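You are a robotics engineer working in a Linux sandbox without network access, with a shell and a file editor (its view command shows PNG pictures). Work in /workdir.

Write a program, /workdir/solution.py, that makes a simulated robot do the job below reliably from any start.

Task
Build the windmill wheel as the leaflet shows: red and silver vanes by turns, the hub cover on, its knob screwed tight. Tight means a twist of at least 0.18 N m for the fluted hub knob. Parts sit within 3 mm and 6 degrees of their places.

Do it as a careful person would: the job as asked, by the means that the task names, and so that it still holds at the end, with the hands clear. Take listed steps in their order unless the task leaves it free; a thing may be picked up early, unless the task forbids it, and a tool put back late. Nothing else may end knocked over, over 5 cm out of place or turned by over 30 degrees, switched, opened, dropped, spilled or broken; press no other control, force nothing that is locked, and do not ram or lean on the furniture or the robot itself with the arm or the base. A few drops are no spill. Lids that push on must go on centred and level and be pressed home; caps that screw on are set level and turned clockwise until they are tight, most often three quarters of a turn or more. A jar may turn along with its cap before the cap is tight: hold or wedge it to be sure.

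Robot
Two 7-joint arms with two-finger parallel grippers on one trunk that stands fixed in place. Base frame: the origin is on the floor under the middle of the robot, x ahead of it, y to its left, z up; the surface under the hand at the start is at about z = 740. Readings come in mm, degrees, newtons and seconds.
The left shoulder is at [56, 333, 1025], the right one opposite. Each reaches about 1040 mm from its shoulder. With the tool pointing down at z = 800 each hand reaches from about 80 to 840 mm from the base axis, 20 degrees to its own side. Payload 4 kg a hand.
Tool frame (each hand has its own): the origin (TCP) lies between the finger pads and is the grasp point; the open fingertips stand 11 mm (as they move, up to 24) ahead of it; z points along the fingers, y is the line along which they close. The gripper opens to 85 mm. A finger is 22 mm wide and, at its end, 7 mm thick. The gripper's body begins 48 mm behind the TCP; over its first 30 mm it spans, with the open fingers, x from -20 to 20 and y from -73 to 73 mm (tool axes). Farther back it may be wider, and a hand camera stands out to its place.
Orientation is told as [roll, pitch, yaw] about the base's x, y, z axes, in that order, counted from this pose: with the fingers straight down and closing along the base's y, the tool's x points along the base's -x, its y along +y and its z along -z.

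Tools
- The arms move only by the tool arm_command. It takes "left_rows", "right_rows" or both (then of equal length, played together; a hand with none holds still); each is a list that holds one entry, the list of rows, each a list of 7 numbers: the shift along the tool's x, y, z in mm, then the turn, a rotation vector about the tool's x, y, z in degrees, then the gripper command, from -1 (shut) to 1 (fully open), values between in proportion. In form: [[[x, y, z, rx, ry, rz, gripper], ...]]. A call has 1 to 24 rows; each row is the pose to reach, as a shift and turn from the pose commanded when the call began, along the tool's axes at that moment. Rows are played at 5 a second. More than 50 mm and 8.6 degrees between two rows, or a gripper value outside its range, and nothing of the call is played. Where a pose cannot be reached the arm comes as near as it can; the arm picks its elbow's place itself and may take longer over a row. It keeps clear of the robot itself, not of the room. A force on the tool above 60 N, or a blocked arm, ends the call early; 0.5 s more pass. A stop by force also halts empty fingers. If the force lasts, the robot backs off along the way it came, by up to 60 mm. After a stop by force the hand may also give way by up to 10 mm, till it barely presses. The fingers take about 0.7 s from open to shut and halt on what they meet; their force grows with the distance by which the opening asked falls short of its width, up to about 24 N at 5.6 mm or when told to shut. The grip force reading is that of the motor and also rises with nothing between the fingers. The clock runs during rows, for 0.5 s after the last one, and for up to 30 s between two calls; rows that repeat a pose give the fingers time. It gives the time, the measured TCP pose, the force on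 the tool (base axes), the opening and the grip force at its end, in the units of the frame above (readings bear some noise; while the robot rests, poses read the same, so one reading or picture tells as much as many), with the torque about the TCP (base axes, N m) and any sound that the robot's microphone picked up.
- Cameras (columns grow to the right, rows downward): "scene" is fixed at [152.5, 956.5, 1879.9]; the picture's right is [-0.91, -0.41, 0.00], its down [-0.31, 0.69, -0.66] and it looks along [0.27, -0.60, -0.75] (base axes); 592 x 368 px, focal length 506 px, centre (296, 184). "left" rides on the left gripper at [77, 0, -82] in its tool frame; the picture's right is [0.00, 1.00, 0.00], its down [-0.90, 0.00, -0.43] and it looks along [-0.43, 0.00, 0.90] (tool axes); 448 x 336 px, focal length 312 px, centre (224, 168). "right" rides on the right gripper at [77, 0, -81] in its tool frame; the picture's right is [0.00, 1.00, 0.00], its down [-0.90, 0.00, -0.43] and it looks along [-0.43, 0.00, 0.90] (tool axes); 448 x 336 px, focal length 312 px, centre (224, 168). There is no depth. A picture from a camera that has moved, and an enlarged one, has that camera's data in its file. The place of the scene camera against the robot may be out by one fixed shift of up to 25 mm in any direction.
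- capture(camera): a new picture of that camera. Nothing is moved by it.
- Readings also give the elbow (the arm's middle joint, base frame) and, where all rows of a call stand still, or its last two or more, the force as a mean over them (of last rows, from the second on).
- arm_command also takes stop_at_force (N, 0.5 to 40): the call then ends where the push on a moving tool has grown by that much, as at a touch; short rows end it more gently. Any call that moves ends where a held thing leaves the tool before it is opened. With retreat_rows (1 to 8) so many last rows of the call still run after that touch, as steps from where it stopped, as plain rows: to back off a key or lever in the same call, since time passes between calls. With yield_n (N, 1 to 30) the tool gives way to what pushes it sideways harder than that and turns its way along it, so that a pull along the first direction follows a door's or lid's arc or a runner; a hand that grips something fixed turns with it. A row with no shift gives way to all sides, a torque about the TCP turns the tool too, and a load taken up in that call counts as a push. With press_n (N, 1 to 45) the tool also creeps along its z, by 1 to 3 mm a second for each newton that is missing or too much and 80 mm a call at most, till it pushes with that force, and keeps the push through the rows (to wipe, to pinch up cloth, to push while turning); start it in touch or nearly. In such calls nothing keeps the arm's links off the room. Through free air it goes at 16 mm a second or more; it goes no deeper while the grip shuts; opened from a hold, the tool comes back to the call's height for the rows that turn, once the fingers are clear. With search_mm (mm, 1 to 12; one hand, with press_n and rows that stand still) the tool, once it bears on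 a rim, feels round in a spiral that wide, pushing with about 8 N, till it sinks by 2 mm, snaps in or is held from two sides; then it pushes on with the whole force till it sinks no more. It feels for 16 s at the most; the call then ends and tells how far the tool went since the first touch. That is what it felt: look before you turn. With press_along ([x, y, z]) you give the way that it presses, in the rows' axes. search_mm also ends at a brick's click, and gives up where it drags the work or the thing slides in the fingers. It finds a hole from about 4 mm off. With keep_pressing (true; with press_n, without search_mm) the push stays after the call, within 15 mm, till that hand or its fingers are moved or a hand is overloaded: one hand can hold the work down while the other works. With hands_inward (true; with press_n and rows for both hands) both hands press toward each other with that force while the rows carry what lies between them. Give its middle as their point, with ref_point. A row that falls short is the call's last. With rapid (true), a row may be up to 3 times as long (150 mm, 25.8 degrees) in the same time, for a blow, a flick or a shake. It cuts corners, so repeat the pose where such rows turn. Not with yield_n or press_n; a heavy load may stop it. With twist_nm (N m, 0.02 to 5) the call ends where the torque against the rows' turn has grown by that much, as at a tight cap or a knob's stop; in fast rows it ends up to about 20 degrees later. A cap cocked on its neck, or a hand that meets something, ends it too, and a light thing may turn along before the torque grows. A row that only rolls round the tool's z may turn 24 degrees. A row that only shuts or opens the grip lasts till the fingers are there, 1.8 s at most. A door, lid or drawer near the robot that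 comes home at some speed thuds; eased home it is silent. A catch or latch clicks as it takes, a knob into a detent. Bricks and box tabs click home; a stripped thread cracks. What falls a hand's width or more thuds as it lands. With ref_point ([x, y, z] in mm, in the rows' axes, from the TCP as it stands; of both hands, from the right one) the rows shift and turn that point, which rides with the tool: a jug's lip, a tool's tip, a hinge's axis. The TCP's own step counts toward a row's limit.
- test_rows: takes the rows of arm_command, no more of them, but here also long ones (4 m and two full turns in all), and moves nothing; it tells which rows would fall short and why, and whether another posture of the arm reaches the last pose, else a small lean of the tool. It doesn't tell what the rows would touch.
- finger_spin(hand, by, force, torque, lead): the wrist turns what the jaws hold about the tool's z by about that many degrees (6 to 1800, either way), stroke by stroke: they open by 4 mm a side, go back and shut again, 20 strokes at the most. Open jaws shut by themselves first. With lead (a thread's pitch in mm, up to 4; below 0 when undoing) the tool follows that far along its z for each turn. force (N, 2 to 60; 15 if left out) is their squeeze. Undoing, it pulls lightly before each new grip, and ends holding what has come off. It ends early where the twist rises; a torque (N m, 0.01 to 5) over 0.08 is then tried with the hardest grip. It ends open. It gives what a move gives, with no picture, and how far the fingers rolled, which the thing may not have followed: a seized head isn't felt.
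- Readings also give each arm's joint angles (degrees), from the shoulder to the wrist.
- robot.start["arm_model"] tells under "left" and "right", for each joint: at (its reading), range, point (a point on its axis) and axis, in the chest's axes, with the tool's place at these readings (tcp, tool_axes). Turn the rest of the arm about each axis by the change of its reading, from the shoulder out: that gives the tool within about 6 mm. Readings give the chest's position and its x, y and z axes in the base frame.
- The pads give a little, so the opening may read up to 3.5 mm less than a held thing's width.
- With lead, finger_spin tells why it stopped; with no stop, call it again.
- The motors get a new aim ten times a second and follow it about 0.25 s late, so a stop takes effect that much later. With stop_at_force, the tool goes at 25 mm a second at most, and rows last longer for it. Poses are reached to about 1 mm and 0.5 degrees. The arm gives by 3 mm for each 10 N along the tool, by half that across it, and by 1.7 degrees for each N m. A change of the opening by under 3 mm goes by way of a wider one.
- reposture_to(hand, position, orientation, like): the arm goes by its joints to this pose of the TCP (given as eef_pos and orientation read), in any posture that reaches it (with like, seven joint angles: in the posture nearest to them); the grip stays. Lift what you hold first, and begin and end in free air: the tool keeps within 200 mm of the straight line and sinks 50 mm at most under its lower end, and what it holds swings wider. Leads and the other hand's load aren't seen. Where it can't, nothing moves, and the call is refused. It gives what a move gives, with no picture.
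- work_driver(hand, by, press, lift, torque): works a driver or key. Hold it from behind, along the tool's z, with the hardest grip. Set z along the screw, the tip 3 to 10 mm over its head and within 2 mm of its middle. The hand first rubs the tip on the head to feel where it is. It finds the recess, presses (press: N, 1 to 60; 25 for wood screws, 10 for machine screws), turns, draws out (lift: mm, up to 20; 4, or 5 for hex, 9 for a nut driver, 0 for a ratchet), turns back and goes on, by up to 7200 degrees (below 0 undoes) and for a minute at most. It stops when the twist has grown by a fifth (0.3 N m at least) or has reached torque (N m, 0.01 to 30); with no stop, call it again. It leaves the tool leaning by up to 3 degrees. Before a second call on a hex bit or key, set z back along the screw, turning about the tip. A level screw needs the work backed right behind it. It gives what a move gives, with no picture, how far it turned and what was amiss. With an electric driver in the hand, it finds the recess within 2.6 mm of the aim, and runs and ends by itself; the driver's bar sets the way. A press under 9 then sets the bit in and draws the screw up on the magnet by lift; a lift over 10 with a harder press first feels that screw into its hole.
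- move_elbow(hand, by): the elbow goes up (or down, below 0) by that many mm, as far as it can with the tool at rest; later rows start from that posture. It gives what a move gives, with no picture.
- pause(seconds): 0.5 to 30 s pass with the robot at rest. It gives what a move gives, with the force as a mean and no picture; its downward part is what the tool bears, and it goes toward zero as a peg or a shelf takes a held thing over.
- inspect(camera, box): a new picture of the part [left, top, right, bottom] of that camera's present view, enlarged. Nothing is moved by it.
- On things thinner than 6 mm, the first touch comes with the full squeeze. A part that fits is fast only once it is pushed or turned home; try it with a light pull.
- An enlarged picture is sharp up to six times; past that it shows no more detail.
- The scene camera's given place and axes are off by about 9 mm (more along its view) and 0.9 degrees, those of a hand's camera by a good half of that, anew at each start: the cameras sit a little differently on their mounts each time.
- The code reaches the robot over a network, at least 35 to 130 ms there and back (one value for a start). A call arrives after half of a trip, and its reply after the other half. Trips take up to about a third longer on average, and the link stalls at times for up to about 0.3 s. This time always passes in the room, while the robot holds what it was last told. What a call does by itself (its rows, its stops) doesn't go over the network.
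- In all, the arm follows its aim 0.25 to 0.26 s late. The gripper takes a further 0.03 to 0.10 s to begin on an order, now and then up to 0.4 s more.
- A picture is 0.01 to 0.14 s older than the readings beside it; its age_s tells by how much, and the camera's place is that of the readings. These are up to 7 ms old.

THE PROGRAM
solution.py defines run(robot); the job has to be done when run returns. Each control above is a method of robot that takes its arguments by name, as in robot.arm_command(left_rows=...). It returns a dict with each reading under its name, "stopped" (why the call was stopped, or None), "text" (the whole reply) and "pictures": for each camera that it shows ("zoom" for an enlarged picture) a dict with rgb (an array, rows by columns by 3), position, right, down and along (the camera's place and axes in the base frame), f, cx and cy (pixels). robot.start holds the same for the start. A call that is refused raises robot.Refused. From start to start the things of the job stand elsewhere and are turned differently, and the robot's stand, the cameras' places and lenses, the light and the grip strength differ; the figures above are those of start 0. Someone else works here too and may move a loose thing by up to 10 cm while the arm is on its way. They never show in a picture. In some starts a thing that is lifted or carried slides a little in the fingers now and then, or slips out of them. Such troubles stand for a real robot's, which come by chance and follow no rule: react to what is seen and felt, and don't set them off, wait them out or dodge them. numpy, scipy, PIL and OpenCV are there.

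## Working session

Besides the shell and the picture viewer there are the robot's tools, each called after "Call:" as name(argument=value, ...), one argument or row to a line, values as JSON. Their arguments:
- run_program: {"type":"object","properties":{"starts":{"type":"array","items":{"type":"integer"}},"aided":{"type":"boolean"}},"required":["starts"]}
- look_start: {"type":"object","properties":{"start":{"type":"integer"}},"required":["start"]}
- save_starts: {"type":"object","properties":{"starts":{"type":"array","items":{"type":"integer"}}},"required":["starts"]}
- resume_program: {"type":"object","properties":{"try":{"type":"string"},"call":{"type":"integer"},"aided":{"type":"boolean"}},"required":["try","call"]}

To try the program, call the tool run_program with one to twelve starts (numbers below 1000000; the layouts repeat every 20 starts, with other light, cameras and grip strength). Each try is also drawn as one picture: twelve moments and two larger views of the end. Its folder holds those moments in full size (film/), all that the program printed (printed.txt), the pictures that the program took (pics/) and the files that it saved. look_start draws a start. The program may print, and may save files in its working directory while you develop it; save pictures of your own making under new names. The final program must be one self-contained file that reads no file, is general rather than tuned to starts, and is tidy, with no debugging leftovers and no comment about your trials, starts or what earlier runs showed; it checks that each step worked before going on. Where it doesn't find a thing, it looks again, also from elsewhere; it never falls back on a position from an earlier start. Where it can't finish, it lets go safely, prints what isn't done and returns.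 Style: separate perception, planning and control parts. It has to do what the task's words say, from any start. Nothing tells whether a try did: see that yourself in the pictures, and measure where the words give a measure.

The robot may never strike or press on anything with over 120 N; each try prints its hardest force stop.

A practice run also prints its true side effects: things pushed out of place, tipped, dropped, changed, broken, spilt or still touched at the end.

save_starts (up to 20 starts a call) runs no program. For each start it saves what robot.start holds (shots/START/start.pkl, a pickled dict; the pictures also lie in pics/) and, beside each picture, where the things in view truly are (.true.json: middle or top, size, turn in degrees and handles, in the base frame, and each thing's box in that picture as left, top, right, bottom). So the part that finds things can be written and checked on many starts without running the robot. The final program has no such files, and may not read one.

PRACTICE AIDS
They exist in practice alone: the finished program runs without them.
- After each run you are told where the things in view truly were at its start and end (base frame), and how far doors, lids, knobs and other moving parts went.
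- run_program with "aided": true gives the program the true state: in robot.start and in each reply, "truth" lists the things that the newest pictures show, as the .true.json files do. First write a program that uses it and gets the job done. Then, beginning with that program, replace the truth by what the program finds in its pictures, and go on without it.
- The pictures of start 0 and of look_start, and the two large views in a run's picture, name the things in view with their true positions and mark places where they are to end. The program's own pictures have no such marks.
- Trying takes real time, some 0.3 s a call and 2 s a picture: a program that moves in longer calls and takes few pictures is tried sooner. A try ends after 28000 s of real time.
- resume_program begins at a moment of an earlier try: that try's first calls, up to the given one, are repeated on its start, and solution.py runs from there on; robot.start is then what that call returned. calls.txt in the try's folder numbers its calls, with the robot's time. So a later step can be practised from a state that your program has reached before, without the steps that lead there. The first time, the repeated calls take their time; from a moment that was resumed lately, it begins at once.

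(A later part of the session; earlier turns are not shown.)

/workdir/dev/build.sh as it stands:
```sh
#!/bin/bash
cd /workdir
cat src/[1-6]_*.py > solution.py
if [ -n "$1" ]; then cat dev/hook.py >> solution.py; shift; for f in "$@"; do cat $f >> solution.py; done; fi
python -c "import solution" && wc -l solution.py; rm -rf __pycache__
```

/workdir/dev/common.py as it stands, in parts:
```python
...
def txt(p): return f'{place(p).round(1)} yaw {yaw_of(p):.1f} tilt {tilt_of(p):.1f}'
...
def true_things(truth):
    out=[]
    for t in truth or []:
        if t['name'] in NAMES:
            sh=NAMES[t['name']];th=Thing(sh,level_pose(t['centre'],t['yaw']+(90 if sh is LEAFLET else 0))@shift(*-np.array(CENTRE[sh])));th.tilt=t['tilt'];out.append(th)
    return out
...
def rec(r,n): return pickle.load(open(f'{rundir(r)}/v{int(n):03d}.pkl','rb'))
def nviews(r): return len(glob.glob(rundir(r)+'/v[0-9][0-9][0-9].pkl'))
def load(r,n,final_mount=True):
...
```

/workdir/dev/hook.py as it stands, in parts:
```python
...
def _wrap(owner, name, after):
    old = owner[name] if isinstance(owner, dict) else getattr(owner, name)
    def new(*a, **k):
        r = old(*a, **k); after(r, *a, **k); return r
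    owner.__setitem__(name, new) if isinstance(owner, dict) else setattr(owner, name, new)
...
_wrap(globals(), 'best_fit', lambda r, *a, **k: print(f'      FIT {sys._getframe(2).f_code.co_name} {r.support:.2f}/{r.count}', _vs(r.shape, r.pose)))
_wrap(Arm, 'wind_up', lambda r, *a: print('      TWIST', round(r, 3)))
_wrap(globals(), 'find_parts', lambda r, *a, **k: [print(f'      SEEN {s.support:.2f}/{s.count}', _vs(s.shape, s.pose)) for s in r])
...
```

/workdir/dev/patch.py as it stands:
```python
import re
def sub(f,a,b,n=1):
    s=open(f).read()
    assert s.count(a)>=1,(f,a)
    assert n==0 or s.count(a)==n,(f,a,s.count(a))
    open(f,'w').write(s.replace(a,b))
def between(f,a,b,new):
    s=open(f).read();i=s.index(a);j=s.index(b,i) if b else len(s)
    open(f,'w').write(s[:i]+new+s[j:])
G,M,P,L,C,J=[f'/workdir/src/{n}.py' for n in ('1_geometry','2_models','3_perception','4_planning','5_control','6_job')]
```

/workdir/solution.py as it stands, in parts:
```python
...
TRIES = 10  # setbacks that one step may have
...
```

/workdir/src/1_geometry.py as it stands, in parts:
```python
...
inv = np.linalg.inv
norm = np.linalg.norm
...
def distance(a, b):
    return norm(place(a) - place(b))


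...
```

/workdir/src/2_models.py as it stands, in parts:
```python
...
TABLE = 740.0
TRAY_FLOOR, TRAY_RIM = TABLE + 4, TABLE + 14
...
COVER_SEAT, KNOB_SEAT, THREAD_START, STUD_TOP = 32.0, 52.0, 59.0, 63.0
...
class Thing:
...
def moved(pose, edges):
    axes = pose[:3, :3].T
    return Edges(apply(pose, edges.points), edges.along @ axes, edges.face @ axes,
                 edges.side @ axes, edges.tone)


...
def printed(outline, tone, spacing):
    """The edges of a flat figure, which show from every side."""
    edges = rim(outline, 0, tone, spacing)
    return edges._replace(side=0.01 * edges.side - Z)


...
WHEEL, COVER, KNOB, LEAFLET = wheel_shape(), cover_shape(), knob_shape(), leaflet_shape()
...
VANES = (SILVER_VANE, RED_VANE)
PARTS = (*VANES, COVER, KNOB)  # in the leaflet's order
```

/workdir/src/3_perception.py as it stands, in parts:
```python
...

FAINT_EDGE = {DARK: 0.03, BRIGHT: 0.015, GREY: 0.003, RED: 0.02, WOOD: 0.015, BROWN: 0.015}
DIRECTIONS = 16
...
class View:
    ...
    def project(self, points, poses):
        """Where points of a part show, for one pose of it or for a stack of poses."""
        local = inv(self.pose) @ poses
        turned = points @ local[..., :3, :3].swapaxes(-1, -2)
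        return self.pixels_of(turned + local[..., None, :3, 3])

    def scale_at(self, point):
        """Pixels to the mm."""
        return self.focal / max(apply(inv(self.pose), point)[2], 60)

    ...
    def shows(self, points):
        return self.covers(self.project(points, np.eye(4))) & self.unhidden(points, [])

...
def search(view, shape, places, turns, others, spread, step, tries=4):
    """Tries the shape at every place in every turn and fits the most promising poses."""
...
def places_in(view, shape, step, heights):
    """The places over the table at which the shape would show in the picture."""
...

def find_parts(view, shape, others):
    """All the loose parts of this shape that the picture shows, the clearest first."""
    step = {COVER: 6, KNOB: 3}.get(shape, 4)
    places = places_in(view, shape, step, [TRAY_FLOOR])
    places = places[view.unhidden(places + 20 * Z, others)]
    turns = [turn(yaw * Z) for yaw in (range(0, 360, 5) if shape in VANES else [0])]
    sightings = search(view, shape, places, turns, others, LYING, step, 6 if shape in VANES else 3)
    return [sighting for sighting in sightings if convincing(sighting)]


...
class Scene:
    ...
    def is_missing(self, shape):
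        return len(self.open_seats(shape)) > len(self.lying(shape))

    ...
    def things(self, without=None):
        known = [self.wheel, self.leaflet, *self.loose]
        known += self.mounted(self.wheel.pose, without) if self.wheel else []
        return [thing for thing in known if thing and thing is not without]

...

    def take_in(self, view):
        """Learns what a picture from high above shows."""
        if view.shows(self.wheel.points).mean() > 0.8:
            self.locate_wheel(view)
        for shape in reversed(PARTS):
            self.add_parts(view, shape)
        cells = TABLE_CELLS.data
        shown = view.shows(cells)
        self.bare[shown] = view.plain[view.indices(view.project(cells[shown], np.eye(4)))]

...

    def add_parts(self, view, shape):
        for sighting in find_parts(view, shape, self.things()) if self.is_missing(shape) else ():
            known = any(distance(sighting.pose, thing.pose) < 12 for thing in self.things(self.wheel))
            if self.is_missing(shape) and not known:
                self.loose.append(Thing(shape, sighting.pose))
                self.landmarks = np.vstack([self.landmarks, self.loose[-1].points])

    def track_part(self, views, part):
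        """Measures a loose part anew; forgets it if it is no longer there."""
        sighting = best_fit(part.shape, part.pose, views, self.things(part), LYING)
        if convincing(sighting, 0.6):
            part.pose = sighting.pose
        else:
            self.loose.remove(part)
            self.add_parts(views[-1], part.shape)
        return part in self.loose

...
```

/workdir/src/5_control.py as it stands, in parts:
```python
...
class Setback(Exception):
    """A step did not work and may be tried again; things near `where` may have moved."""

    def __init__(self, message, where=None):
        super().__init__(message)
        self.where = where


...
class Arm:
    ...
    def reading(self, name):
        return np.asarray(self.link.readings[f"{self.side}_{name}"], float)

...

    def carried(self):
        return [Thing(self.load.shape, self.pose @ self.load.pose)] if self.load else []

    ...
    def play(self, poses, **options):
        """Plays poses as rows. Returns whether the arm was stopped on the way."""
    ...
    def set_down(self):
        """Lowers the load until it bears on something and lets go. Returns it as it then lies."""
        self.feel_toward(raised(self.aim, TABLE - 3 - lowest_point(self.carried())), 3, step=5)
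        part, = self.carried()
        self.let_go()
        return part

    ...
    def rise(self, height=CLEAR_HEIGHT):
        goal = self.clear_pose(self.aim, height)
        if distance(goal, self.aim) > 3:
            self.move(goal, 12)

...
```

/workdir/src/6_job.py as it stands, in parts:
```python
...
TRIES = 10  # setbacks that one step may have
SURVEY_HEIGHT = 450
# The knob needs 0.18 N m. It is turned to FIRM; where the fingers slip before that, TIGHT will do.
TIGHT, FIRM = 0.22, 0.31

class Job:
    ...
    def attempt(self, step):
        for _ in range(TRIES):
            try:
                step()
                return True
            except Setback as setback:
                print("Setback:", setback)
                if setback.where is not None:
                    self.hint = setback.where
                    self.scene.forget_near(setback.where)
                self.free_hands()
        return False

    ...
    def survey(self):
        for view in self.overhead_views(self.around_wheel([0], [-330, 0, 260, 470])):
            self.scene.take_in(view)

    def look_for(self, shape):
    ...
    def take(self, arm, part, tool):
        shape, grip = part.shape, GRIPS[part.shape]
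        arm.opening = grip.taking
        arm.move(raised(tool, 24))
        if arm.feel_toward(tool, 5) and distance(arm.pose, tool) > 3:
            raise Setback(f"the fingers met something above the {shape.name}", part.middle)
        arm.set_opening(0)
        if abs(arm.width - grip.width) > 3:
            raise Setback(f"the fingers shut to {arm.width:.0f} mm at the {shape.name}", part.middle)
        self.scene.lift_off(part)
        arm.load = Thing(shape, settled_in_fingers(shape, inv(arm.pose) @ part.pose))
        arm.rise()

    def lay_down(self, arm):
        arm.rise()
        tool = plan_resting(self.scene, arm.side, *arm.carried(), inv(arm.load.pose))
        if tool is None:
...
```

```bash
cd /workdir; python - <<'E'
import re,numpy as np,glob
for r in sorted(glob.glob('runs/01[36]_*')):
    o={'l':[],'r':[]};c=[]
    for l in open(r+'/printed.txt'):
        m=re.search(r's ([lr]) (\S+) n\d+ .* w([\d.]+) F\[(.*?)\]',l)
        if m and ('view_from' in m[2] or 'park' in m[2] or m[2].startswith('move<take')): o[m[1]].append([float(x) for x in m[4].split()])
        if m and m[2].startswith('move<rise<take'): c.append(float(m[4].split()[2]))
    print(r,*[(np.mean(v,0).round(2),np.std(v,0)[2].round(2)) for v in o.values()],c)
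E
grep -m3 -B3 -A3 "mean force" runs/017_start8/printed.txt | cut -c1-120
```

```text
runs/013_start11 (array([-0.06,  0.02,  0.1 ]), np.float64(0.57)) (array([-0.01,  0.06, -0.09]), np.float64(0.54)) [-0.3, 0.1, 0.3, -0.1, -0.3, -0.7, -0.7, 0.3, -0.6, 0.1]
runs/013_start12 (array([ 0.13, -0.03, -0.01]), np.float64(0.53)) (array([ 0.06,  0.01, -0.01]), np.float64(0.48)) [-0.6, 0.7, 0.6, -1.0, -0.5, -0.3, -0.3, -0.3, 0.2, -0.2, -0.6, -1.4]
runs/013_start2 (array([ 0.1 , -0.04, -0.04]), np.float64(0.61)) (array([-0.01,  0.12, -0.02]), np.float64(0.46)) [0.3, 0.5, -0.4, -1.0, -0.8, 0.1, 0.5, 0.3, 0.0, 0.2, -0.5]
runs/013_start5 (array([-0.02, -0.06,  0.13]), np.float64(0.42)) (array([ 0.1 , -0.1 , -0.05]), np.float64(0.49)) [-0.8, 1.0, -0.2, -0.7, -0.6, 0.2, -0.1, -0.1, 0.3, 0.1]
runs/016_start1 (array([ 0.01,  0.09, -0.01]), np.float64(0.52)) (array([-0.02, -0.02, -0.07]), np.float64(0.54)) [-0.8, -1.0, 0.1, -0.2, -0.5, 0.8, -0.1, -0.1, -1.4, 0.2]
runs/016_start3 (array([ 0.21, -0.01,  0.  ]), np.float64(0.47)) (array([-0.01,  0.04,  0.05]), np.float64(0.5)) [-0.5, 0.1, -0.3, 0.0, -0.7, -0.5, -0.8, 0.0, -0.3, 0.1]
runs/016_start6 (array([ 0.  ,  0.06, -0.08]), np.float64(0.55)) (array([-0.04, -0.18,  0.01]), np.float64(0.37)) [0.5, 0.6, 0.0, 0.9, -0.1, 0.2, 0.4, -0.1, -1.3, 0.1]
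runs/016_start7 (array([ 0.07, -0.1 ,  0.04]), np.float64(0.5)) (array([ 0.02, -0.18,  0.19]), np.float64(0.53)) [-0.8, -0.5, -0.4, 0.3, 0.1, -0.4, 0.1, -0.2, -0.5, -0.5]
runs/016_start8 (array([-0.06, -0.  ,  0.15]), np.float64(0.47)) (array([-0.15, -0.15, -0.15]), np.float64(0.5)) [0.1, -0.2, 0.2, 0.1, 0.3, 0.2, 0.4, -0.2, -0.1, -0.1]
runs/016_start9 (array([ 0.05, -0.01, -0.05]), np.float64(0.6)) (array([ 0.09,  0.  , -0.03]), np.float64(0.44)) [0.7, 0.2, 0.5, -0.4, -0.7, -0.7, -0.1, 0.4, 0.0, 0.8]
left_eef_pos: [510.9, -34.4, 824.3]
left_orientation: [-0.2, 0.5, 120.8]
left_contact_force: [-1.4, 0.0, -0.4]
left_mean force: [-1.77, -0.67, 0.25]
left_torque: [-0.11, 0.16, 0.14]
left_gripper_width: 31.4
left_grip_force: 22.6
--
right_eef_pos: [559.3, -145.8, 769.8]
right_orientation: [-36.5, 0.1, -156.6]
right_contact_force: [-1.9, -2.7, 14.7]
right_mean force: [-3.09, -1.68, 13.85]
right_still pressing with: 15
right_torque: [0.1, 0.17, 0.02]
right_gripper_width: 0.0
```

```bash
cd /workdir; mkdir -p bak/s3 && cp src/* bak/s3/; python - <<'E'
exec(open('/workdir/dev/patch.py').read())
# thorough search
sub(P,'''def find_parts(view, shape, others):
    """All the loose parts of this shape that the picture shows, the clearest first."""
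    step = {COVER: 6, KNOB: 3}.get(shape, 4)
    places = places_in(view, shape, step, [TRAY_FLOOR])
''','''def find_parts(view, shape, others, heights):
    """All the loose parts of this shape that the picture shows, the clearest first."""
    step = {COVER: 6, KNOB: 3}.get(shape, 4)
    places = places_in(view, shape, step, heights)
''')
sub(P,'''FAINT_EDGE = {''','''# The heights at which parts are looked for; a fallen one may lie on other things.
IN_TRAYS = (TRAY_FLOOR,)
ANY_HEIGHT = tuple(np.linspace(TRAY_FLOOR, TABLE + THREAD_START, 5))

FAINT_EDGE = {''')
sub(P,'''    def take_in(self, view):
        """Learns what a picture from high above shows."""''','''    def take_in(self, view, lost=None):
        """Learns what a picture from high above shows, and looks harder for a lost shape."""''')
sub(P,'''            self.add_parts(view, shape)
        cells =''','''            self.add_parts(view, shape, IN_TRAYS)
        if lost:
            self.add_parts(view, lost, ANY_HEIGHT)
        cells =''')
between(P,"    def add_parts(self, view, shape):","    def track_part(",'''    def add_parts(self, view, shape, heights):
        if not self.is_missing(shape):
            return
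        for sighting in find_parts(view, shape, self.things(), heights):
            part = Thing(shape, sighting.pose)
            if self.is_missing(shape) and not self.knows(view, part):
                self.loose.append(part)
                self.landmarks = np.vstack([self.landmarks, part.points])

    def knows(self, view, part):
        """Whether a known part of that kind shows at the same place in the picture."""
        kind = VANES if part.shape in VANES else (part.shape,)
        pixels = [view.project(12 * Z, thing.pose) for thing in (part, *self.things())
                  if thing.shape in kind]
        near = 12 * view.scale_at(part.middle)
        return any(norm(pixel - pixels[0]) < near for pixel in pixels[1:])

''')
sub(P,"self.add_parts(views[-1], part.shape)","self.add_parts(views[-1], part.shape, IN_TRAYS)")
sub(J,'''            self.scene.take_in(view)
            if not self.scene.is_missing(shape):''','''            self.scene.take_in(view, lost=shape)
            if not self.scene.is_missing(shape):''')
# weight
sub(C,'''    def carried(self):''','''    def weigh_load(self):
        self.play([self.aim] * 6)
        return -self.reading("mean force")[2]

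    def carried(self):''')
sub(J,'''inv(arm.pose) @ part.pose))
        arm.rise()
''','''inv(arm.pose) @ part.pose))
        arm.rise()
        if all(arm.weigh_load() > HEAVIEST for _ in range(2)):
            arm.set_down()
            raise Setback(f"the {shape.name} is caught on something", part.middle, tries=4)
''')
sub(J,'''SURVEY_HEIGHT = 450
''','''SURVEY_HEIGHT = 450
HEAVIEST = 1.2  # no part weighs that much by itself
''')
sub(C,'''    """A step did not work and may be tried again; things near `where` may have moved."""

    def __init__(self, message, where=None):
        super().__init__(message)
        self.where = where
''','''    """A step did not work and has used up so many tries; things near `where` may have moved."""

    def __init__(self, message, where=None, tries=1):
        super().__init__(message)
        self.where, self.tries = where, tries
''')
sub(J,'''        for _ in range(TRIES):
            try:
                step()
                return True
            except Setback as setback:
                print("Setback:", setback)
''','''        tries_left = TRIES
        while tries_left > 0:
            try:
                step()
                return True
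            except Setback as setback:
                print("Setback:", setback)
                tries_left -= setback.tries
''')
sub('/workdir/dev/hook.py',"_wrap(Arm, 'wind_up',","_wrap(Arm, 'weigh_load', lambda r, a: print('      WEIGHT', round(r, 2), a.load.shape.name))\n_wrap(Arm, 'wind_up',")
E
dev/build.sh dev; cat dev/common.py
```

```text
1796 solution.py
import pickle,json,glob,sys,time,os
for f in sorted(glob.glob('/workdir/src/[1-6]_*.py')): exec(compile(open(f).read(),f,'exec'))
np.set_printoptions(precision=2,suppress=True,linewidth=170)
def tool_of(pos,ori): return make_pose(pos,Rotation.from_euler('xyz',ori,degrees=True).as_matrix()@np.diag([-1.,1,-1]))
def shot_view(s,side):
    st=pickle.load(open(f'/workdir/shots/{s}/start.pkl','rb'))
    v=View(st['pictures'][side],np.eye(4),Thing(hand_shape(85,False),tool_of(st[side+'_eef_pos'],st[side+'_orientation'])))
    v.rgb=st['pictures'][side]['rgb'];v.truth=json.load(open(f'/workdir/shots/{s}/pics/000_{side}.true.json'))['things'];return v
def old_view(path,mount=np.eye(4)):
    P=pickle.load(open(path,'rb'));v=View(P,mount,Thing(hand_shape(round(P['w']),False),make_pose(P['p'],P['R'])));v.rgb=P['rgb'];v.truth=P['truth'];return v
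def draw(v,things,others=(),k=2,text='',gamma=.8):
    im=cv2.resize(v.rgb,None,fx=k,fy=k,interpolation=cv2.INTER_CUBIC);im=(255*(im/255)**gamma).astype('u1').copy()
    for t in things:
        th=Thing(t.shape,t.pose)
        if t.shape.name=='hand':
            px,n,sh=v.outline(t.shape.edges,t.pose)
            for u in px[sh]: cv2.circle(im,tuple(((u+.5)*k).astype(int).tolist()),1,(0,255,255),-1)
            continue
        m=match_edges(v,th,others,2)
        for u,n,o,w in zip(m.pixels,m.normals,m.offsets,m.weights):
            u=u-n*o;cv2.circle(im,tuple(((u+.5)*k).astype(int).tolist()),1 if k>1 else 0,(0,255,0) if w>.5 and abs(o)<1.2 else (255,0,255),-1)
        if hasattr(t,'support'):
            u=v.project(np.zeros((1,3)),t.pose)[0];cv2.putText(im,f'{t.shape.name[:3]} {t.support:.2f}/{t.count}',tuple((np.clip(u,10,[380,330])*k).astype(int).tolist()),0,.4,(255,255,0))
    cv2.putText(im,text,(3,12),0,.45,(255,255,0));return im
def sheet(ims,cols,path='/workdir/v/a.png'):
    ims=list(ims)
    while len(ims)%cols: ims.append(ims[0]*0)
    cv2.imwrite(path,np.vstack([np.hstack(ims[i:i+cols]) for i in range(0,len(ims),cols)])[...,::-1])
def txt(p): return f'{place(p).round(1)} yaw {yaw_of(p):.1f} tilt {tilt_of(p):.1f}'
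NAMES={'windmill wheel frame':WHEEL,'red windmill vane':RED_VANE,'silver windmill vane':SILVER_VANE,'windmill hub cover':COVER,'fluted hub knob':KNOB,'windmill leaflet':LEAFLET}
CENTRE={WHEEL:(0,0,31.5),RED_VANE:(43.9,0,12.2),SILVER_VANE:(43.9,0,12.2),COVER:(0,0,10),KNOB:(0,0,12),LEAFLET:(96,0,132.5)}
def true_things(truth):
    out=[]
    for t in truth or []:
        if t['name'] in NAMES:
            sh=NAMES[t['name']];th=Thing(sh,level_pose(t['centre'],t['yaw']+(90 if sh is LEAFLET else 0))@shift(*-np.array(CENTRE[sh])));th.tilt=t['tilt'];out.append(th)
    return out
BYNAME={s.name:s for s in (WHEEL,RED_VANE,SILVER_VANE,COVER,KNOB,LEAFLET)}
def rundir(r):
    a=str(r).split('.');return glob.glob(f'/workdir/runs/{int(a[0]):03d}_start'+(a[1] if len(a)>1 else '*'))[0]
def rec(r,n): return pickle.load(open(f'{rundir(r)}/v{int(n):03d}.pkl','rb'))
def nviews(r): return len(glob.glob(rundir(r)+'/v[0-9][0-9][0-9].pkl'))
def load(r,n,final_mount=True):
    d=rec(r,n);p=d['pic'];p['rgb']=cv2.imdecode(np.frombuffer(p['png'],np.uint8),1)
    mount=(rec(r,nviews(r)-1) if final_mount else d)['mounts'][d['side']]
    v=View(p,mount,Thing(hand_shape(round(d['width']),False),d['tool']));v.rgb=p['rgb'];v.truth=d['truth'];v.d=d
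    sc=Scene()
    if d['wheel'] is not None: sc.wheel=Thing(WHEEL,d['wheel'])
    if d['leaflet'] is not None: sc.leaflet=Thing(LEAFLET,d['leaflet'])
    sc.loose=[Thing(BYNAME[n],p) for n,p in d['loose']];sc.landmarks=d['table']
    if 'bare' in d: sc.bare=np.unpackbits(d['bare'])[:len(sc.bare)]>0
    for s,f,o in zip(sc.seats,d['filled'],d['offsets']): s.filled=f;s.offset=o
    l=d['loads'][d['side']];v.load=l and Thing(BYNAME[l[0]],l[1]);v.carried=[Thing(v.load.shape,d['tool']@v.load.pose)] if l else []
    return v,sc
```

```bash
cd /workdir; nproc; cat > dev/t_false.py <<'E'
exec(open('/workdir/dev/common.py').read())
from multiprocessing import Pool
def work(r):
    out=[]
    for n in range(nviews(r)):
        d=rec(r,n)
        if not ('overhead_views' in d['where']) or 'set_up' in d['where'] or 'find_frame' in d['where'] or 'leaflet' in d['where']: continue
        v,sc=load(r,n)
        sc.take_in(v)
        sc.is_missing=lambda s: True
        for sh in PARTS:
            k=len(sc.loose);t=time.time();sc.add_parts(v,sh,ANY_HEIGHT);t=time.time()-t
            for p in sc.loose[k:]:
                T=[q for q in true_things(v.truth)];q=min(T,key=lambda q:distance(q.pose,p.pose))
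                out.append(f'{r}:{n} {sh.name} {txt(p.pose)} nearest {q.shape.name} {distance(q.pose,p.pose):.0f} t{t:.1f}')
            del sc.loose[k:]
    return out
with Pool(4) as p:
    for o in p.map(work,sys.argv[1:]): print(*o,sep='\n',end='\n' if o else '')
E
time python dev/t_false.py 13.2 13.12 13.5 13.11 16.1 16.3 16.6 16.7 16.8 16.9
```

```text
2
13.11:11 red vane [ 619.3 -263.1  794.1] yaw 1.5 tilt 9.1 nearest red vane 55 t0.7
13.11:62 silver vane [517.3 128.1 785.8] yaw -99.8 tilt 15.7 nearest red vane 246 t4.3
16.9:11 silver vane [744.  458.1 732.1] yaw -99.8 tilt 3.6 nearest silver vane 12 t4.0
16.9:12 silver vane [743.3 454.3 740.2] yaw -99.1 tilt 0.9 nearest silver vane 4 t15.1
real	5m40.740s
user	10m32.188s
sys	0m5.274s
```

Call:
run_program(
  starts=[20,24,30,33,34,35,36,37,38,39],
  aided=true,
)

```text
start 20: the program ran to its end; ended at 579 s after 296 calls; force stops 0; side effects: none; picture: runs/019_start20/film.png
truly, at the start (base frame, mm): windmill wheel frame middle [579.0, 12.0, 771.0], turned -84.0 degrees; silver windmill vane middle [562.0, 466.0, 755.0], turned 120.0 degrees; red windmill vane middle [517.0, 251.0, 756.0], turned 0.0 degrees; silver windmill vane middle [517.0, 335.0, 756.0], turned 0.0 degrees; red windmill vane middle [581.0, -204.0, 757.0], turned 156.0 degrees; silver windmill vane middle [742.0, 431.0, 756.0], turned -178.0 degrees; red windmill vane middle [664.0, 335.0, 756.0], turned 0.0 degrees; silver windmill vane middle [493.0, -433.0, 756.0], turned 61.0 degrees; red windmill vane middle [501.0, -309.0, 756.0], turned 0.0 degrees; windmill hub cover middle [733.0, -327.0, 755.0], turned 90.0 degrees; fluted hub knob middle [645.0, 187.0, 754.0], turned -113.0 degrees; windmill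 vane tray middle [595.0, 335.0, 747.0], turned -90.0 degrees; windmill parts tray middle [580.0, -308.0, 747.0], turned -90.0 degrees
truly, at the end (base frame, mm): windmill wheel frame middle [580.0, 3.0, 771.0], turned -87.0 degrees; silver windmill vane middle [670.0, 9.0, 760.0], turned 3.0 degrees; red windmill vane middle [520.0, -64.0, 760.0], turned -132.0 degrees; silver windmill vane middle [585.0, -87.0, 760.0], turned -87.0 degrees; red windmill vane middle [513.0, 63.0, 760.0], turned 138.0 degrees; silver windmill vane middle [490.0, -2.0, 760.0], turned -177.0 degrees; red windmill vane middle [582.0, -223.0, 753.0], turned -149.0 degrees; silver windmill vane middle [574.0, 92.0, 760.0], turned 94.0 degrees; red windmill vane middle [640.0, 70.0, 760.0], turned 48.0 degrees; windmill hub cover middle [733.0, -327.0, 755.0], turned 90.0 degrees; fluted hub knob middle [645.0, 187.0, 754.0], turned -113.0 degrees; windmill vane tray middle [595.0, 335.0, 747.0], turned -90.0 degrees; windmill parts tray middle [580.0, -308.0, 747.0], turned -90.0 degrees
tilt 0.0 ERR [-0.   1.4  0.4] dyaw 0.4 true tilt 0 (0.75, 282)
      SEEN 0.88/101 silver vane [625.4   7.6 739.7] yaw 3.1 tilt 2.4 ERR [-1.1  1.4 -7. ] dyaw 0.1 true tilt 173
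Setback: no silver vane can be gripped
[296] 578s l travel<park<withdraw n16 [400.8 521.  956.6] f-0 l0 w84.8 F[ 1.1 -0.3  0. ] T-0.01 sw1 q[-25  17   6 104  -2  59  32]
Not done: checking the vanes; the hub cover; setting the knob on; screwing the knob tight; the last check






























                                                                                                                                                                                                                                                                                                                                                                                                                                                                                                                                                                                                                                                                                                                                                                                                                                                                                                                                                                                                                                                                                                                                                                                                                                                                                                                                                                                                                                                                                                                                                                                                                                                                                                                                                                                                                                                                                                                                                                                                                                                                                 
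cpu 59 views 77

start 24: the program ran to its end; ended at 643 s after 318 calls; force stops 0; side effects: none; picture: runs/019_start24/film.png
truly, at the start (base frame, mm): windmill wheel frame middle [579.0, 61.0, 771.0], turned -16.0 degrees; silver windmill vane middle [529.0, 535.0, 756.0], turned 92.0 degrees; red windmill vane middle [526.0, 332.0, 756.0], turned -6.0 degrees; silver windmill vane middle [535.0, 415.0, 756.0], turned -6.0 degrees; red windmill vane middle [585.0, -157.0, 756.0], turned 3.0 degrees; silver windmill vane middle [691.0, 482.0, 756.0], turned -6.0 degrees; red windmill vane middle [682.0, 399.0, 756.0], turned -6.0 degrees; silver windmill vane middle [536.0, -363.0, 756.0], turned 8.0 degrees; red windmill vane middle [524.0, -280.0, 756.0], turned 8.0 degrees; windmill hub cover middle [687.0, -280.0, 754.0], turned 132.0 degrees; fluted hub knob middle [644.0, 311.0, 756.0], turned -117.0 degrees; windmill vane tray middle [613.0, 407.0, 747.0], turned -96.0 degrees; windmill parts tray middle [602.0, -269.0, 747.0], turned -82.0 degrees
truly, at the end (base frame, mm): windmill wheel frame middle [573.0, 63.0, 771.0], turned -19.0 degrees; silver windmill vane middle [545.0, -22.0, 760.0], turned -109.0 degrees; red windmill vane middle [654.0, 103.0, 760.0], turned 26.0 degrees; silver windmill vane middle [659.0, 35.0, 760.0], turned -18.0 degrees; red windmill vane middle [613.0, -18.0, 760.0], turned -64.0 degrees; silver windmill vane middle [602.0, 148.0, 760.0], turned 71.0 degrees; red windmill vane middle [493.0, 23.0, 760.0], turned -154.0 degrees; silver windmill vane middle [488.0, 92.0, 760.0], turned 161.0 degrees; red windmill vane middle [534.0, 144.0, 760.0], turned 116.0 degrees; windmill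 hub cover middle [573.0, 63.0, 782.0], turned 159.0 degrees; fluted hub knob middle [573.0, 63.0, 804.0], turned 173.0 degrees; windmill vane tray middle [613.0, 407.0, 747.0], turned -96.0 degrees; windmill parts tray middle [602.0, -269.0, 747.0], turned -82.0 degrees
t 0.3 ERR [ 1.8 -0.   1. ] dyaw 0.0 true tilt 0
      FIT <genexpr> 0.92/48 knob [574.8  62.5 791.7] yaw -5.9 tilt 0.0 ERR [ 1.7 -0.5 -0.3] dyaw 1.1 true tilt 0
      FIT <genexpr> 0.97/48 knob [575.   62.3 787. ] yaw -51.8 tilt 0.5 ERR [ 2.  -0.6 -5. ] dyaw 0.2 true tilt 0
[318] 643s l travel<park<withdraw n15 [398.4 519.8 959.1] f0 l0 w84.8 F[0.  0.4 0.5] T0.01 sw2 q[-32  17  -4 104   1  60  28]
The windmill wheel is built and its knob is tight.






























                                                                                                                                                                                                                                                                                                                                                                                                                                                                                                                                                                                                                                                                                                                                                                                                                                                                                                                                                                                                                                                                                                                                                                                                                                                                                                                                                                                                                                                                                                                                                                                                                                                                                                              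                                                                                                                                                                                                                                                                                                                                                                   
cpu 27 views 59

start 30: the program ran to its end; ended at 712 s after 327 calls; force stops 0; side effects: none; picture: runs/019_start30/film.png
truly, at the start (base frame, mm): windmill wheel frame middle [535.0, -43.0, 771.0], turned -91.0 degrees; silver windmill vane middle [449.0, 365.0, 756.0], turned -61.0 degrees; red windmill vane middle [477.0, 167.0, 756.0], turned 5.0 degrees; silver windmill vane middle [469.0, 251.0, 756.0], turned 5.0 degrees; red windmill vane middle [466.0, -255.0, 756.0], turned -1.0 degrees; silver windmill vane middle [587.0, 396.0, 756.0], turned -72.0 degrees; red windmill vane middle [616.0, 264.0, 756.0], turned 5.0 degrees; silver windmill vane middle [559.0, -453.0, 756.0], turned 70.0 degrees; red windmill vane middle [465.0, -338.0, 756.0], turned -1.0 degrees; windmill hub cover middle [597.0, -307.0, 754.0], turned 0.0 degrees; fluted hub knob middle [665.0, 185.0, 756.0], turned -34.0 degrees; windmill vane tray middle [547.0, 258.0, 747.0], turned -85.0 degrees; windmill parts tray middle [543.0, -339.0, 747.0], turned -91.0 degrees; windmill leaflet middle [831.0, 73.0, 873.0], turned -89.0 degrees
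truly, at the end (base frame, mm): windmill wheel frame middle [531.0, -44.0, 771.0], turned -93.0 degrees; silver windmill vane middle [527.0, -134.0, 760.0], turned -93.0 degrees; red windmill vane middle [592.0, -111.0, 760.0], turned -47.0 degrees; silver windmill vane middle [621.0, -48.0, 760.0], turned -2.0 degrees; red windmill vane middle [471.0, 22.0, 760.0], turned 132.0 degrees; silver windmill vane middle [442.0, -40.0, 760.0], turned 177.0 degrees; red windmill vane middle [465.0, -105.0, 760.0], turned -138.0 degrees; silver windmill vane middle [536.0, 45.0, 760.0], turned 87.0 degrees; red windmill vane middle [598.0, 16.0, 760.0], turned 42.0 degrees; windmill hub cover middle [532.0, -45.0, 782.0], turned 43.0 degrees; fluted hub knob middle [531.0, -44.0, 804.0], turned -121.0 degrees; windmill parts tray middle [543.0, -339.0, 747.0], turned -91.0 degrees; windmill vane tray middle [547.0, 258.0, 747.0], turned -85.0 degrees; tin lantern roof middle [673.0, 791.0, 753.0], turned 0.0 degrees
R [-1.1  0.2  0.7] dyaw 0.0 true tilt 0
      FIT <genexpr> 0.94/48 knob [530.4 -44.1 791.9] yaw 13.2 tilt 0.0 ERR [-0.6 -0.1 -0.1] dyaw -0.8 true tilt 0
      FIT <genexpr> 0.94/48 knob [531.2 -44.9 791.2] yaw 13.4 tilt 2.7 ERR [-0.2 -0.5 -0.9] dyaw -0.6 true tilt 0
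[327] 712s r travel<park<withdraw n15 [ 400.1 -517.4  960.4] f-0 l0 w85.5 F[-0.4  0.7  0.1] T0.04 sw3 q[-18  16  14 104  -4  60  33]
The windmill wheel is built and its knob is tight.






























                                                                                                                                                                                                                                                                                                                                                                                                                                                                                                                                                                                                                                                                                                                                                                                                                                                                                                                                                                                                                                                                                                                                                                                                                                                                                                                                                                                                                                                                                                                                                                                                                                                                                                                                                                                                                                                                                                                                                                                                                                                                                 
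cpu 28 views 62

start 33: the program ran to its end; ended at 927 s after 528 calls; force stops 0; side effects: none; picture: runs/019_start33/film.png
truly, at the start (base frame, mm): windmill wheel frame middle [637.0, -107.0, 771.0], turned 172.0 degrees; silver windmill vane middle [694.0, 406.0, 754.0], turned 84.0 degrees; red windmill vane middle [639.0, 177.0, 756.0], turned -78.0 degrees; silver windmill vane middle [579.0, 310.0, 756.0], turned 65.0 degrees; red windmill vane middle [629.0, -355.0, 756.0], turned -5.0 degrees; silver windmill vane middle [794.0, 425.0, 754.0], turned 89.0 degrees; red windmill vane middle [768.0, 256.0, 756.0], turned 9.0 degrees; silver windmill vane middle [657.0, -595.0, 755.0], turned -109.0 degrees; red windmill vane middle [604.0, -453.0, 756.0], turned -19.0 degrees; windmill hub cover middle [770.0, -451.0, 754.0], turned -5.0 degrees; fluted hub knob middle [834.0, 187.0, 756.0], turned -57.0 degrees; windmill vane tray middle [700.0, 245.0, 747.0], turned -81.0 degrees; windmill parts tray middle [700.0, -445.0, 747.0], turned -95.0 degrees
truly, at the end (base frame, mm): windmill wheel frame middle [630.0, -107.0, 771.0], turned 172.0 degrees; silver windmill vane middle [719.0, -120.0, 760.0], turned -8.0 degrees; red windmill vane middle [576.0, -35.0, 760.0], turned 127.0 degrees; silver windmill vane middle [642.0, -18.0, 760.0], turned 82.0 degrees; red windmill vane middle [684.0, -178.0, 760.0], turned -53.0 degrees; silver windmill vane middle [794.0, 425.0, 754.0], turned 89.0 degrees; red windmill vane middle [541.0, -94.0, 760.0], turned 171.0 degrees; silver windmill vane middle [618.0, -196.0, 760.0], turned -98.0 degrees; red windmill vane middle [702.0, -53.0, 760.0], turned 37.0 degrees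; windmill hub cover middle [770.0, -451.0, 754.0], turned -5.0 degrees; fluted hub knob middle [834.0, 187.0, 756.0], turned -57.0 degrees; windmill parts tray middle [700.0, -445.0, 747.0], turned -95.0 degrees
iew_from n6 [ 706.8  443.2 1011.7] f-0 l25 w85.4 F[-0.2  1.4  1.2] T0.02 sw42 q[-41  44 -59  73  44  58 -17]
[527] view 206 left view_from<overhead_views<look_for
Setback: a red vane is not to be found
[528] 926s l travel<park<withdraw n10 [400.5 520.8 959.9] f-0 l0 w85.4 F[-0.1  0.2 -0.1] T0.0 sw36 q[-75  32 -68 102  32  68  -3]
Not done: red vane 4; checking the vanes; the hub cover; setting the knob on; screwing the knob tight; the last check






























                                                                                                                                                                                                                                                                                                                                                                                                                                                                                                                                                                                                                                                                                                                                                                                                                                                                                                                                                                                                                                                                                                                                                                                                                                                                                                                                                                                                                                                                                                                                                                                                                                                                                                                                                                           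                                                                                                                                                                                                                                                                                                      
cpu 159 views 207

start 34: the program ran to its end; ended at 659 s after 320 calls; force stops 0; side effects: none; picture: runs/019_start34/film.png
truly, at the start (base frame, mm): windmill wheel frame middle [586.0, -19.0, 771.0], turned 16.0 degrees; silver windmill vane middle [449.0, 489.0, 754.0], turned 107.0 degrees; red windmill vane middle [467.0, 251.0, 756.0], turned 0.0 degrees; silver windmill vane middle [467.0, 335.0, 756.0], turned 0.0 degrees; red windmill vane middle [543.0, -256.0, 756.0], turned 175.0 degrees; silver windmill vane middle [597.0, 448.0, 756.0], turned 0.0 degrees; red windmill vane middle [614.0, 335.0, 756.0], turned 0.0 degrees; silver windmill vane middle [484.0, -496.0, 754.0], turned -98.0 degrees; red windmill vane middle [492.0, -333.0, 756.0], turned -5.0 degrees; windmill hub cover middle [636.0, -393.0, 754.0], turned 101.0 degrees; fluted hub knob middle [566.0, 247.0, 756.0], turned 161.0 degrees; windmill vane tray middle [545.0, 335.0, 747.0], turned -90.0 degrees; windmill parts tray middle [570.0, -340.0, 747.0], turned -95.0 degrees
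truly, at the end (base frame, mm): windmill wheel frame middle [582.0, -25.0, 771.0], turned 15.0 degrees; silver windmill vane middle [668.0, -1.0, 760.0], turned 16.0 degrees; red windmill vane middle [538.0, -103.0, 760.0], turned -120.0 degrees; silver windmill vane middle [496.0, -49.0, 760.0], turned -164.0 degrees; red windmill vane middle [504.0, 19.0, 760.0], turned 150.0 degrees; silver windmill vane middle [606.0, -111.0, 760.0], turned -75.0 degrees; red windmill vane middle [660.0, -69.0, 760.0], turned -29.0 degrees; silver windmill vane middle [558.0, 62.0, 760.0], turned 105.0 degrees; red windmill vane middle [626.0, 53.0, 760.0], turned 60.0 degrees; windmill hub cover middle [583.0, -25.0, 782.0], turned 153.0 degrees; fluted hub knob middle [582.0, -25.0, 804.0], turned 120.0 degrees; windmill vane tray middle [545.0, 335.0, 747.0], turned -90.0 degrees; windmill parts tray middle [570.0, -340.0, 747.0], turned -95.0 degrees
4 ERR [-0.8 -1.1  0.6] dyaw 0.0 true tilt 0
      FIT <genexpr> 0.87/48 knob [581.7 -26.  791.7] yaw 30.4 tilt 0.2 ERR [-0.3 -1.  -0.3] dyaw 0.4 true tilt 0
      FIT <genexpr> 0.93/48 knob [583.1 -25.7 787.3] yaw 30.5 tilt 3.5 ERR [ 0.4 -0.9 -4.8] dyaw 0.5 true tilt 0
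[320] 659s r travel<park<withdraw n15 [ 398.5 -521.5  959.2] f0 l0 w85.2 F[ 0.6 -0.3 -0.1] T0.0 sw4 q[-19  16  14 105  -4  60  35]
The windmill wheel is built and its knob is tight.






























                                                                                                                                                                                                                                                                                                                                                                                                                                                                                                                                                                                                                                                                                                                                                                                                                                                                                                                                                                                                                                                                                                                                                                                                                                                                                                                                                                                                                                                                                                                                                                                                                                                                                                                                                                                                                                                                                                                                                                                                                                                                                 
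cpu 27 views 59

start 35: the program ran to its end; ended at 408 s after 199 calls; force stops 0; side effects: none; picture: runs/019_start35/film.png
truly, at the start (base frame, mm): windmill wheel frame middle [554.0, 83.0, 771.0], turned -179.0 degrees; silver windmill vane middle [480.0, 492.0, 757.0], turned -176.0 degrees; red windmill vane middle [553.0, 273.0, 756.0], turned 16.0 degrees; silver windmill vane middle [518.0, 376.0, 756.0], turned 2.0 degrees; red windmill vane middle [495.0, -131.0, 756.0], turned -66.0 degrees; silver windmill vane middle [698.0, 586.0, 752.0], turned 151.0 degrees; red windmill vane middle [665.0, 382.0, 756.0], turned 2.0 degrees; silver windmill vane middle [487.0, -369.0, 756.0], turned 86.0 degrees; red windmill vane middle [513.0, -246.0, 756.0], turned 1.0 degrees; windmill hub cover middle [677.0, -263.0, 754.0], turned -5.0 degrees; fluted hub knob middle [729.0, 290.0, 756.0], turned -122.0 degrees; windmill vane tray middle [596.0, 379.0, 747.0], turned -88.0 degrees; windmill parts tray middle [592.0, -245.0, 747.0], turned -89.0 degrees
truly, at the end (base frame, mm): windmill wheel frame middle [553.0, 82.0, 771.0], turned -178.0 degrees; silver windmill vane middle [464.0, 79.0, 760.0], turned -178.0 degrees; red windmill vane middle [553.0, 273.0, 756.0], turned 16.0 degrees; silver windmill vane middle [643.0, 85.0, 760.0], turned 2.0 degrees; red windmill vane middle [495.0, -131.0, 756.0], turned -66.0 degrees; silver windmill vane middle [563.0, 1.0, 763.0], turned -79.0 degrees; red windmill vane middle [665.0, 382.0, 756.0], turned 2.0 degrees; silver windmill vane middle [551.0, 171.0, 760.0], turned 92.0 degrees; red windmill vane middle [513.0, -246.0, 756.0], turned 1.0 degrees; windmill hub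 cover middle [677.0, -263.0, 754.0], turned -5.0 degrees; fluted hub knob middle [729.0, 290.0, 756.0], turned -122.0 degrees; windmill vane tray middle [596.0, 379.0, 747.0], turned -88.0 degrees; windmill parts tray middle [592.0, -245.0, 747.0], turned -89.0 degrees
he left hand fell short of its aim
[198] move_elbow {'hand': 'left', 'by': 200} None ['left hand out of reach, approached as far as the arm can: row 1']
[199] 408s l travel<park<withdraw n14 [401.7 522.3 959.8] f0 l0 w85.3 F[ 0.3 -0.3  0. ] T0.01 sw75 q[ 99 -58  78 105  56  92 -29]
Not done: silver vane 4; red vane 1; red vane 2; red vane 3; red vane 4; checking the vanes; the hub cover; setting the knob on; screwing the knob tight; the last check






























                                                                                                                                                                                                                                                                                                                                                                                                                                                                                                                                                                                                                                                                                                                                                                                                                                                                                                                                                                                                                                                                                                                                                                                                                                                                                                                                                                                                                                                                                                                                                                                                                                                                                                               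                                                                                                                                                                                                                                                                                                                                                                  
cpu 65 views 44

start 36: the program ran to its end; ended at 680 s after 319 calls; force stops 0; side effects: none; picture: runs/019_start36/film.png
truly, at the start (base frame, mm): windmill wheel frame middle [566.0, 43.0, 771.0], turned -173.0 degrees; silver windmill vane middle [536.0, 455.0, 756.0], turned -3.0 degrees; red windmill vane middle [526.0, 288.0, 756.0], turned -3.0 degrees; silver windmill vane middle [531.0, 372.0, 756.0], turned -3.0 degrees; red windmill vane middle [510.0, -173.0, 756.0], turned -2.0 degrees; silver windmill vane middle [682.0, 446.0, 756.0], turned -3.0 degrees; red windmill vane middle [676.0, 329.0, 756.0], turned -32.0 degrees; silver windmill vane middle [506.0, -340.0, 756.0], turned -2.0 degrees; red windmill vane middle [508.0, -256.0, 756.0], turned -2.0 degrees; windmill hub cover middle [661.0, -227.0, 754.0], turned 11.0 degrees; fluted hub knob middle [748.0, 116.0, 752.0], turned 76.0 degrees; windmill vane tray middle [609.0, 367.0, 747.0], turned -93.0 degrees; windmill parts tray middle [586.0, -259.0, 747.0], turned -92.0 degrees
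truly, at the end (base frame, mm): windmill wheel frame middle [555.0, 43.0, 771.0], turned -175.0 degrees; silver windmill vane middle [466.0, 35.0, 760.0], turned -174.0 degrees; red windmill vane middle [499.0, -26.0, 760.0], turned -129.0 degrees; silver windmill vane middle [645.0, 52.0, 760.0], turned 6.0 degrees; red windmill vane middle [625.0, -14.0, 760.0], turned -39.0 degrees; silver windmill vane middle [564.0, -46.0, 760.0], turned -85.0 degrees; red windmill vane middle [612.0, 112.0, 760.0], turned 51.0 degrees; silver windmill vane middle [547.0, 132.0, 760.0], turned 95.0 degrees; red windmill vane middle [486.0, 100.0, 760.0], turned 140.0 degrees; windmill hub cover middle [556.0, 43.0, 782.0], turned 23.0 degrees; fluted hub knob middle [555.0, 43.0, 804.0], turned 22.0 degrees; windmill vane tray middle [609.0, 367.0, 747.0], turned -93.0 degrees; windmill parts tray middle [586.0, -259.0, 747.0], turned -92.0 degrees
0 ERR [-1.2 -0.5  0.3] dyaw 0.0 true tilt 0
      FIT <genexpr> 0.96/48 knob [554.3  42.7 791.9] yaw 21.8 tilt 0.0 ERR [-0.7 -0.3 -0.1] dyaw -0.2 true tilt 0
      FIT <genexpr> 0.97/48 knob [554.   42.8 789.7] yaw -22.9 tilt 1.2 ERR [-0.7 -0.3 -2.3] dyaw 0.1 true tilt 0
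[319] 680s l travel<park<withdraw n15 [398.9 520.7 956.6] f0 l0 w84.8 F[ 0.2  0.5 -0.2] T0.02 sw2 q[-32  17  -3 104   1  59  28]
The windmill wheel is built and its knob is tight.






























                                                                                                                                                                                                                                                                                                                                                                                                                                                                                                                                                                                                                                                                                                                                                                                                                                                                                                                                                                                                                                                                                                                                                                                                                                                                                                                                                                                                                                                                                                                                                                                                                                                                                                                                                                                                                                                                                                                                                                                                                                                                                 
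cpu 31 views 60

start 37: the program ran to its end; ended at 632 s after 315 calls; force stops 0; side effects: none; picture: runs/019_start37/film.png
truly, at the start (base frame, mm): windmill wheel frame middle [620.0, -22.0, 771.0], turned -91.0 degrees; silver windmill vane middle [517.0, 419.0, 756.0], turned 0.0 degrees; red windmill vane middle [608.0, 183.0, 754.0], turned -179.0 degrees; silver windmill vane middle [517.0, 335.0, 756.0], turned 0.0 degrees; red windmill vane middle [563.0, -239.0, 756.0], turned -18.0 degrees; silver windmill vane middle [664.0, 419.0, 756.0], turned 0.0 degrees; red windmill vane middle [664.0, 335.0, 756.0], turned 0.0 degrees; silver windmill vane middle [512.0, -398.0, 756.0], turned -18.0 degrees; red windmill vane middle [537.0, -318.0, 756.0], turned -18.0 degrees; windmill hub cover middle [700.0, -309.0, 754.0], turned 177.0 degrees; fluted hub knob middle [708.0, 151.0, 752.0], turned 32.0 degrees; windmill vane tray middle [595.0, 335.0, 747.0], turned -90.0 degrees; windmill parts tray middle [612.0, -342.0, 747.0], turned -108.0 degrees
truly, at the end (base frame, mm): windmill wheel frame middle [616.0, -17.0, 771.0], turned -95.0 degrees; silver windmill vane middle [624.0, 72.0, 760.0], turned 85.0 degrees; red windmill vane middle [685.0, 40.0, 760.0], turned 39.0 degrees; silver windmill vane middle [526.0, -9.0, 760.0], turned 175.0 degrees; red windmill vane middle [674.0, -86.0, 760.0], turned -50.0 degrees; silver windmill vane middle [608.0, -107.0, 760.0], turned -95.0 degrees; red windmill vane middle [547.0, -75.0, 760.0], turned -140.0 degrees; silver windmill vane middle [705.0, -25.0, 760.0], turned -5.0 degrees; red windmill vane middle [558.0, 52.0, 760.0], turned 130.0 degrees; windmill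 hub cover middle [616.0, -17.0, 782.0], turned -171.0 degrees; fluted hub knob middle [616.0, -17.0, 804.0], turned -33.0 degrees; windmill vane tray middle [595.0, 337.0, 747.0], turned -90.0 degrees; windmill parts tray middle [612.0, -342.0, 747.0], turned -108.0 degrees
 ERR [-0.1  0.3 -0.2] dyaw 0.0 true tilt 0
      FIT <genexpr> 0.96/48 knob [615.8 -16.6 792. ] yaw 11.7 tilt 0.0 ERR [-0.2  0.4  0. ] dyaw -0.3 true tilt 0
      FIT <genexpr> 0.96/48 knob [616.2 -16.3 793.4] yaw 12.0 tilt 1.5 ERR [-0.1  0.6  1.4] dyaw 0.0 true tilt 0
[315] 632s r travel<park<withdraw n16 [ 402.4 -522.2  961.7] f0 l0 w84.9 F[-0.6 -0.1 -0.1] T0.0 sw1 q[-30  16  -1 103   1  60  29]
The windmill wheel is built and its knob is tight.






























                                                                                                                                                                                                                                                                                                                                                                                                                                                                                                                                                                                                                                                                                                                                                                                                                                                                                                                                                                                                                                                                                                                                                                                                                                                                                                                                                                                                                                                                                                                                                                                                                                                                                                          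                                                                                                                                                                                                                                                                                                                                                                       
cpu 25 views 59

start 38: the program ran to its end; ended at 698 s after 321 calls; force stops 0; side effects: none; picture: runs/019_start38/film.png
truly, at the start (base frame, mm): windmill wheel frame middle [520.0, 125.0, 771.0], turned -97.0 degrees; silver windmill vane middle [489.0, 501.0, 756.0], turned 4.0 degrees; red windmill vane middle [500.0, 334.0, 756.0], turned 4.0 degrees; silver windmill vane middle [495.0, 417.0, 756.0], turned 4.0 degrees; red windmill vane middle [531.0, -92.0, 755.0], turned 60.0 degrees; silver windmill vane middle [636.0, 510.0, 756.0], turned 4.0 degrees; red windmill vane middle [641.0, 427.0, 756.0], turned 4.0 degrees; silver windmill vane middle [445.0, -372.0, 756.0], turned 144.0 degrees; red windmill vane middle [472.0, -249.0, 756.0], turned 3.0 degrees; windmill hub cover middle [627.0, -259.0, 754.0], turned 78.0 degrees; fluted hub knob middle [703.0, 354.0, 756.0], turned -109.0 degrees; windmill vane tray middle [573.0, 422.0, 747.0], turned -86.0 degrees; windmill parts tray middle [550.0, -245.0, 747.0], turned -87.0 degrees
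truly, at the end (base frame, mm): windmill wheel frame middle [518.0, 122.0, 771.0], turned -96.0 degrees; silver windmill vane middle [508.0, 33.0, 760.0], turned -96.0 degrees; red windmill vane middle [587.0, 179.0, 760.0], turned 39.0 degrees; silver windmill vane middle [607.0, 113.0, 760.0], turned -6.0 degrees; red windmill vane middle [574.0, 53.0, 760.0], turned -51.0 degrees; silver windmill vane middle [527.0, 212.0, 760.0], turned 84.0 degrees; red windmill vane middle [447.0, 67.0, 760.0], turned -142.0 degrees; silver windmill vane middle [428.0, 133.0, 760.0], turned 173.0 degrees; red windmill vane middle [461.0, 192.0, 760.0], turned 129.0 degrees; windmill hub cover middle [518.0, 122.0, 782.0], turned 112.0 degrees; fluted hub knob middle [518.0, 122.0, 804.0], turned -142.0 degrees; windmill vane tray middle [573.0, 422.0, 747.0], turned -86.0 degrees; windmill parts tray middle [550.0, -245.0, 747.0], turned -87.0 degrees
t 0.5 ERR [1.1 1.9 0.7] dyaw 0.0 true tilt 0
      FIT <genexpr> 0.92/48 knob [518.6 123.7 791.7] yaw -7.0 tilt 0.0 ERR [ 0.6  1.7 -0.3] dyaw -0.0 true tilt 0
      FIT <genexpr> 0.96/48 knob [518.8 123.6 787.1] yaw -7.3 tilt 0.4 ERR [ 0.9  1.7 -4.9] dyaw -0.3 true tilt 0
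[321] 698s l travel<park<withdraw n14 [399.3 522.8 959.2] f0 l0 w84.8 F[-0.4 -0.6  0.2] T0.0 sw8 q[ -8  17  28 105  -9  60  39]
The windmill wheel is built and its knob is tight.






























                                                                                                                                                                                                                                                                                                                                                                                                                                                                                                                                                                                                                                                                                                                                                                                                                                                                                                                                                                                                                                                                                                                                                                                                                                                                                                                                                                                                                                                                                                                                                                                                                                                                                                                                                                                                                                                                                                                                                                                                                                                                                 
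cpu 27 views 59

start 39: the program ran to its end; ended at 675 s after 323 calls; force stops 0; side effects: none; picture: runs/019_start39/film.png
truly, at the start (base frame, mm): windmill wheel frame middle [473.0, 137.0, 771.0], turned -93.0 degrees; silver windmill vane middle [458.0, 564.0, 756.0], turned -4.0 degrees; red windmill vane middle [440.0, 385.0, 756.0], turned 0.0 degrees; silver windmill vane middle [451.0, 480.0, 756.0], turned -4.0 degrees; red windmill vane middle [377.0, -85.0, 756.0], turned 96.0 degrees; silver windmill vane middle [654.0, 623.0, 754.0], turned 103.0 degrees; red windmill vane middle [598.0, 469.0, 756.0], turned -4.0 degrees; silver windmill vane middle [359.0, -317.0, 756.0], turned 84.0 degrees; red windmill vane middle [402.0, -205.0, 756.0], turned 3.0 degrees; windmill hub cover middle [538.0, -169.0, 754.0], turned 96.0 degrees; fluted hub knob middle [621.0, 398.0, 756.0], turned -71.0 degrees; windmill vane tray middle [529.0, 474.0, 747.0], turned -94.0 degrees; windmill parts tray middle [480.0, -200.0, 747.0], turned -87.0 degrees
truly, at the end (base frame, mm): windmill wheel frame middle [472.0, 133.0, 771.0], turned -93.0 degrees; silver windmill vane middle [468.0, 43.0, 760.0], turned -92.0 degrees; red windmill vane middle [406.0, 73.0, 760.0], turned -138.0 degrees; silver windmill vane middle [476.0, 222.0, 760.0], turned 88.0 degrees; red windmill vane middle [412.0, 200.0, 760.0], turned 132.0 degrees; silver windmill vane middle [562.0, 128.0, 760.0], turned -3.0 degrees; red windmill vane middle [539.0, 193.0, 760.0], turned 42.0 degrees; silver windmill vane middle [382.0, 137.0, 760.0], turned 177.0 degrees; red windmill vane middle [532.0, 66.0, 760.0], turned -48.0 degrees; windmill hub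 cover middle [472.0, 133.0, 782.0], turned 113.0 degrees; fluted hub knob middle [472.0, 133.0, 804.0], turned -169.0 degrees; windmill vane tray middle [529.0, 474.0, 747.0], turned -94.0 degrees; windmill parts tray middle [480.0, -200.0, 747.0], turned -87.0 degrees
 0.8 ERR [ 0.6 -0.1  0.4] dyaw 0.0 true tilt 0
      FIT <genexpr> 0.96/48 knob [472.1 132.5 791.9] yaw 12.5 tilt 0.0 ERR [ 0.1 -0.5 -0.1] dyaw 1.5 true tilt 0
      FIT <genexpr> 0.97/48 knob [471.7 132.6 789.6] yaw 12.4 tilt 1.7 ERR [ 0.  -0.5 -2.4] dyaw 1.4 true tilt 0
[323] 675s l travel<park<withdraw n14 [398.5 519.9 961. ] f0 l0 w84.8 F[ 0.3  0.6 -0.9] T0.0 sw3 q[-33  16  -4 104   2  60  28]
The windmill wheel is built and its knob is tight.






























                                                                                                                                                                                                                                                                                                                                                                                                                                                                                                                                                                                                                                                                                                                                                                                                                                                                                                                                                                                                                                                                                                                                                                                                                                                                                                                                                                                                                                                                                                                                                                                                                                                                                                               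                                                                                                                                                                                                                                                                                                                                                                  
cpu 28 views 60
```

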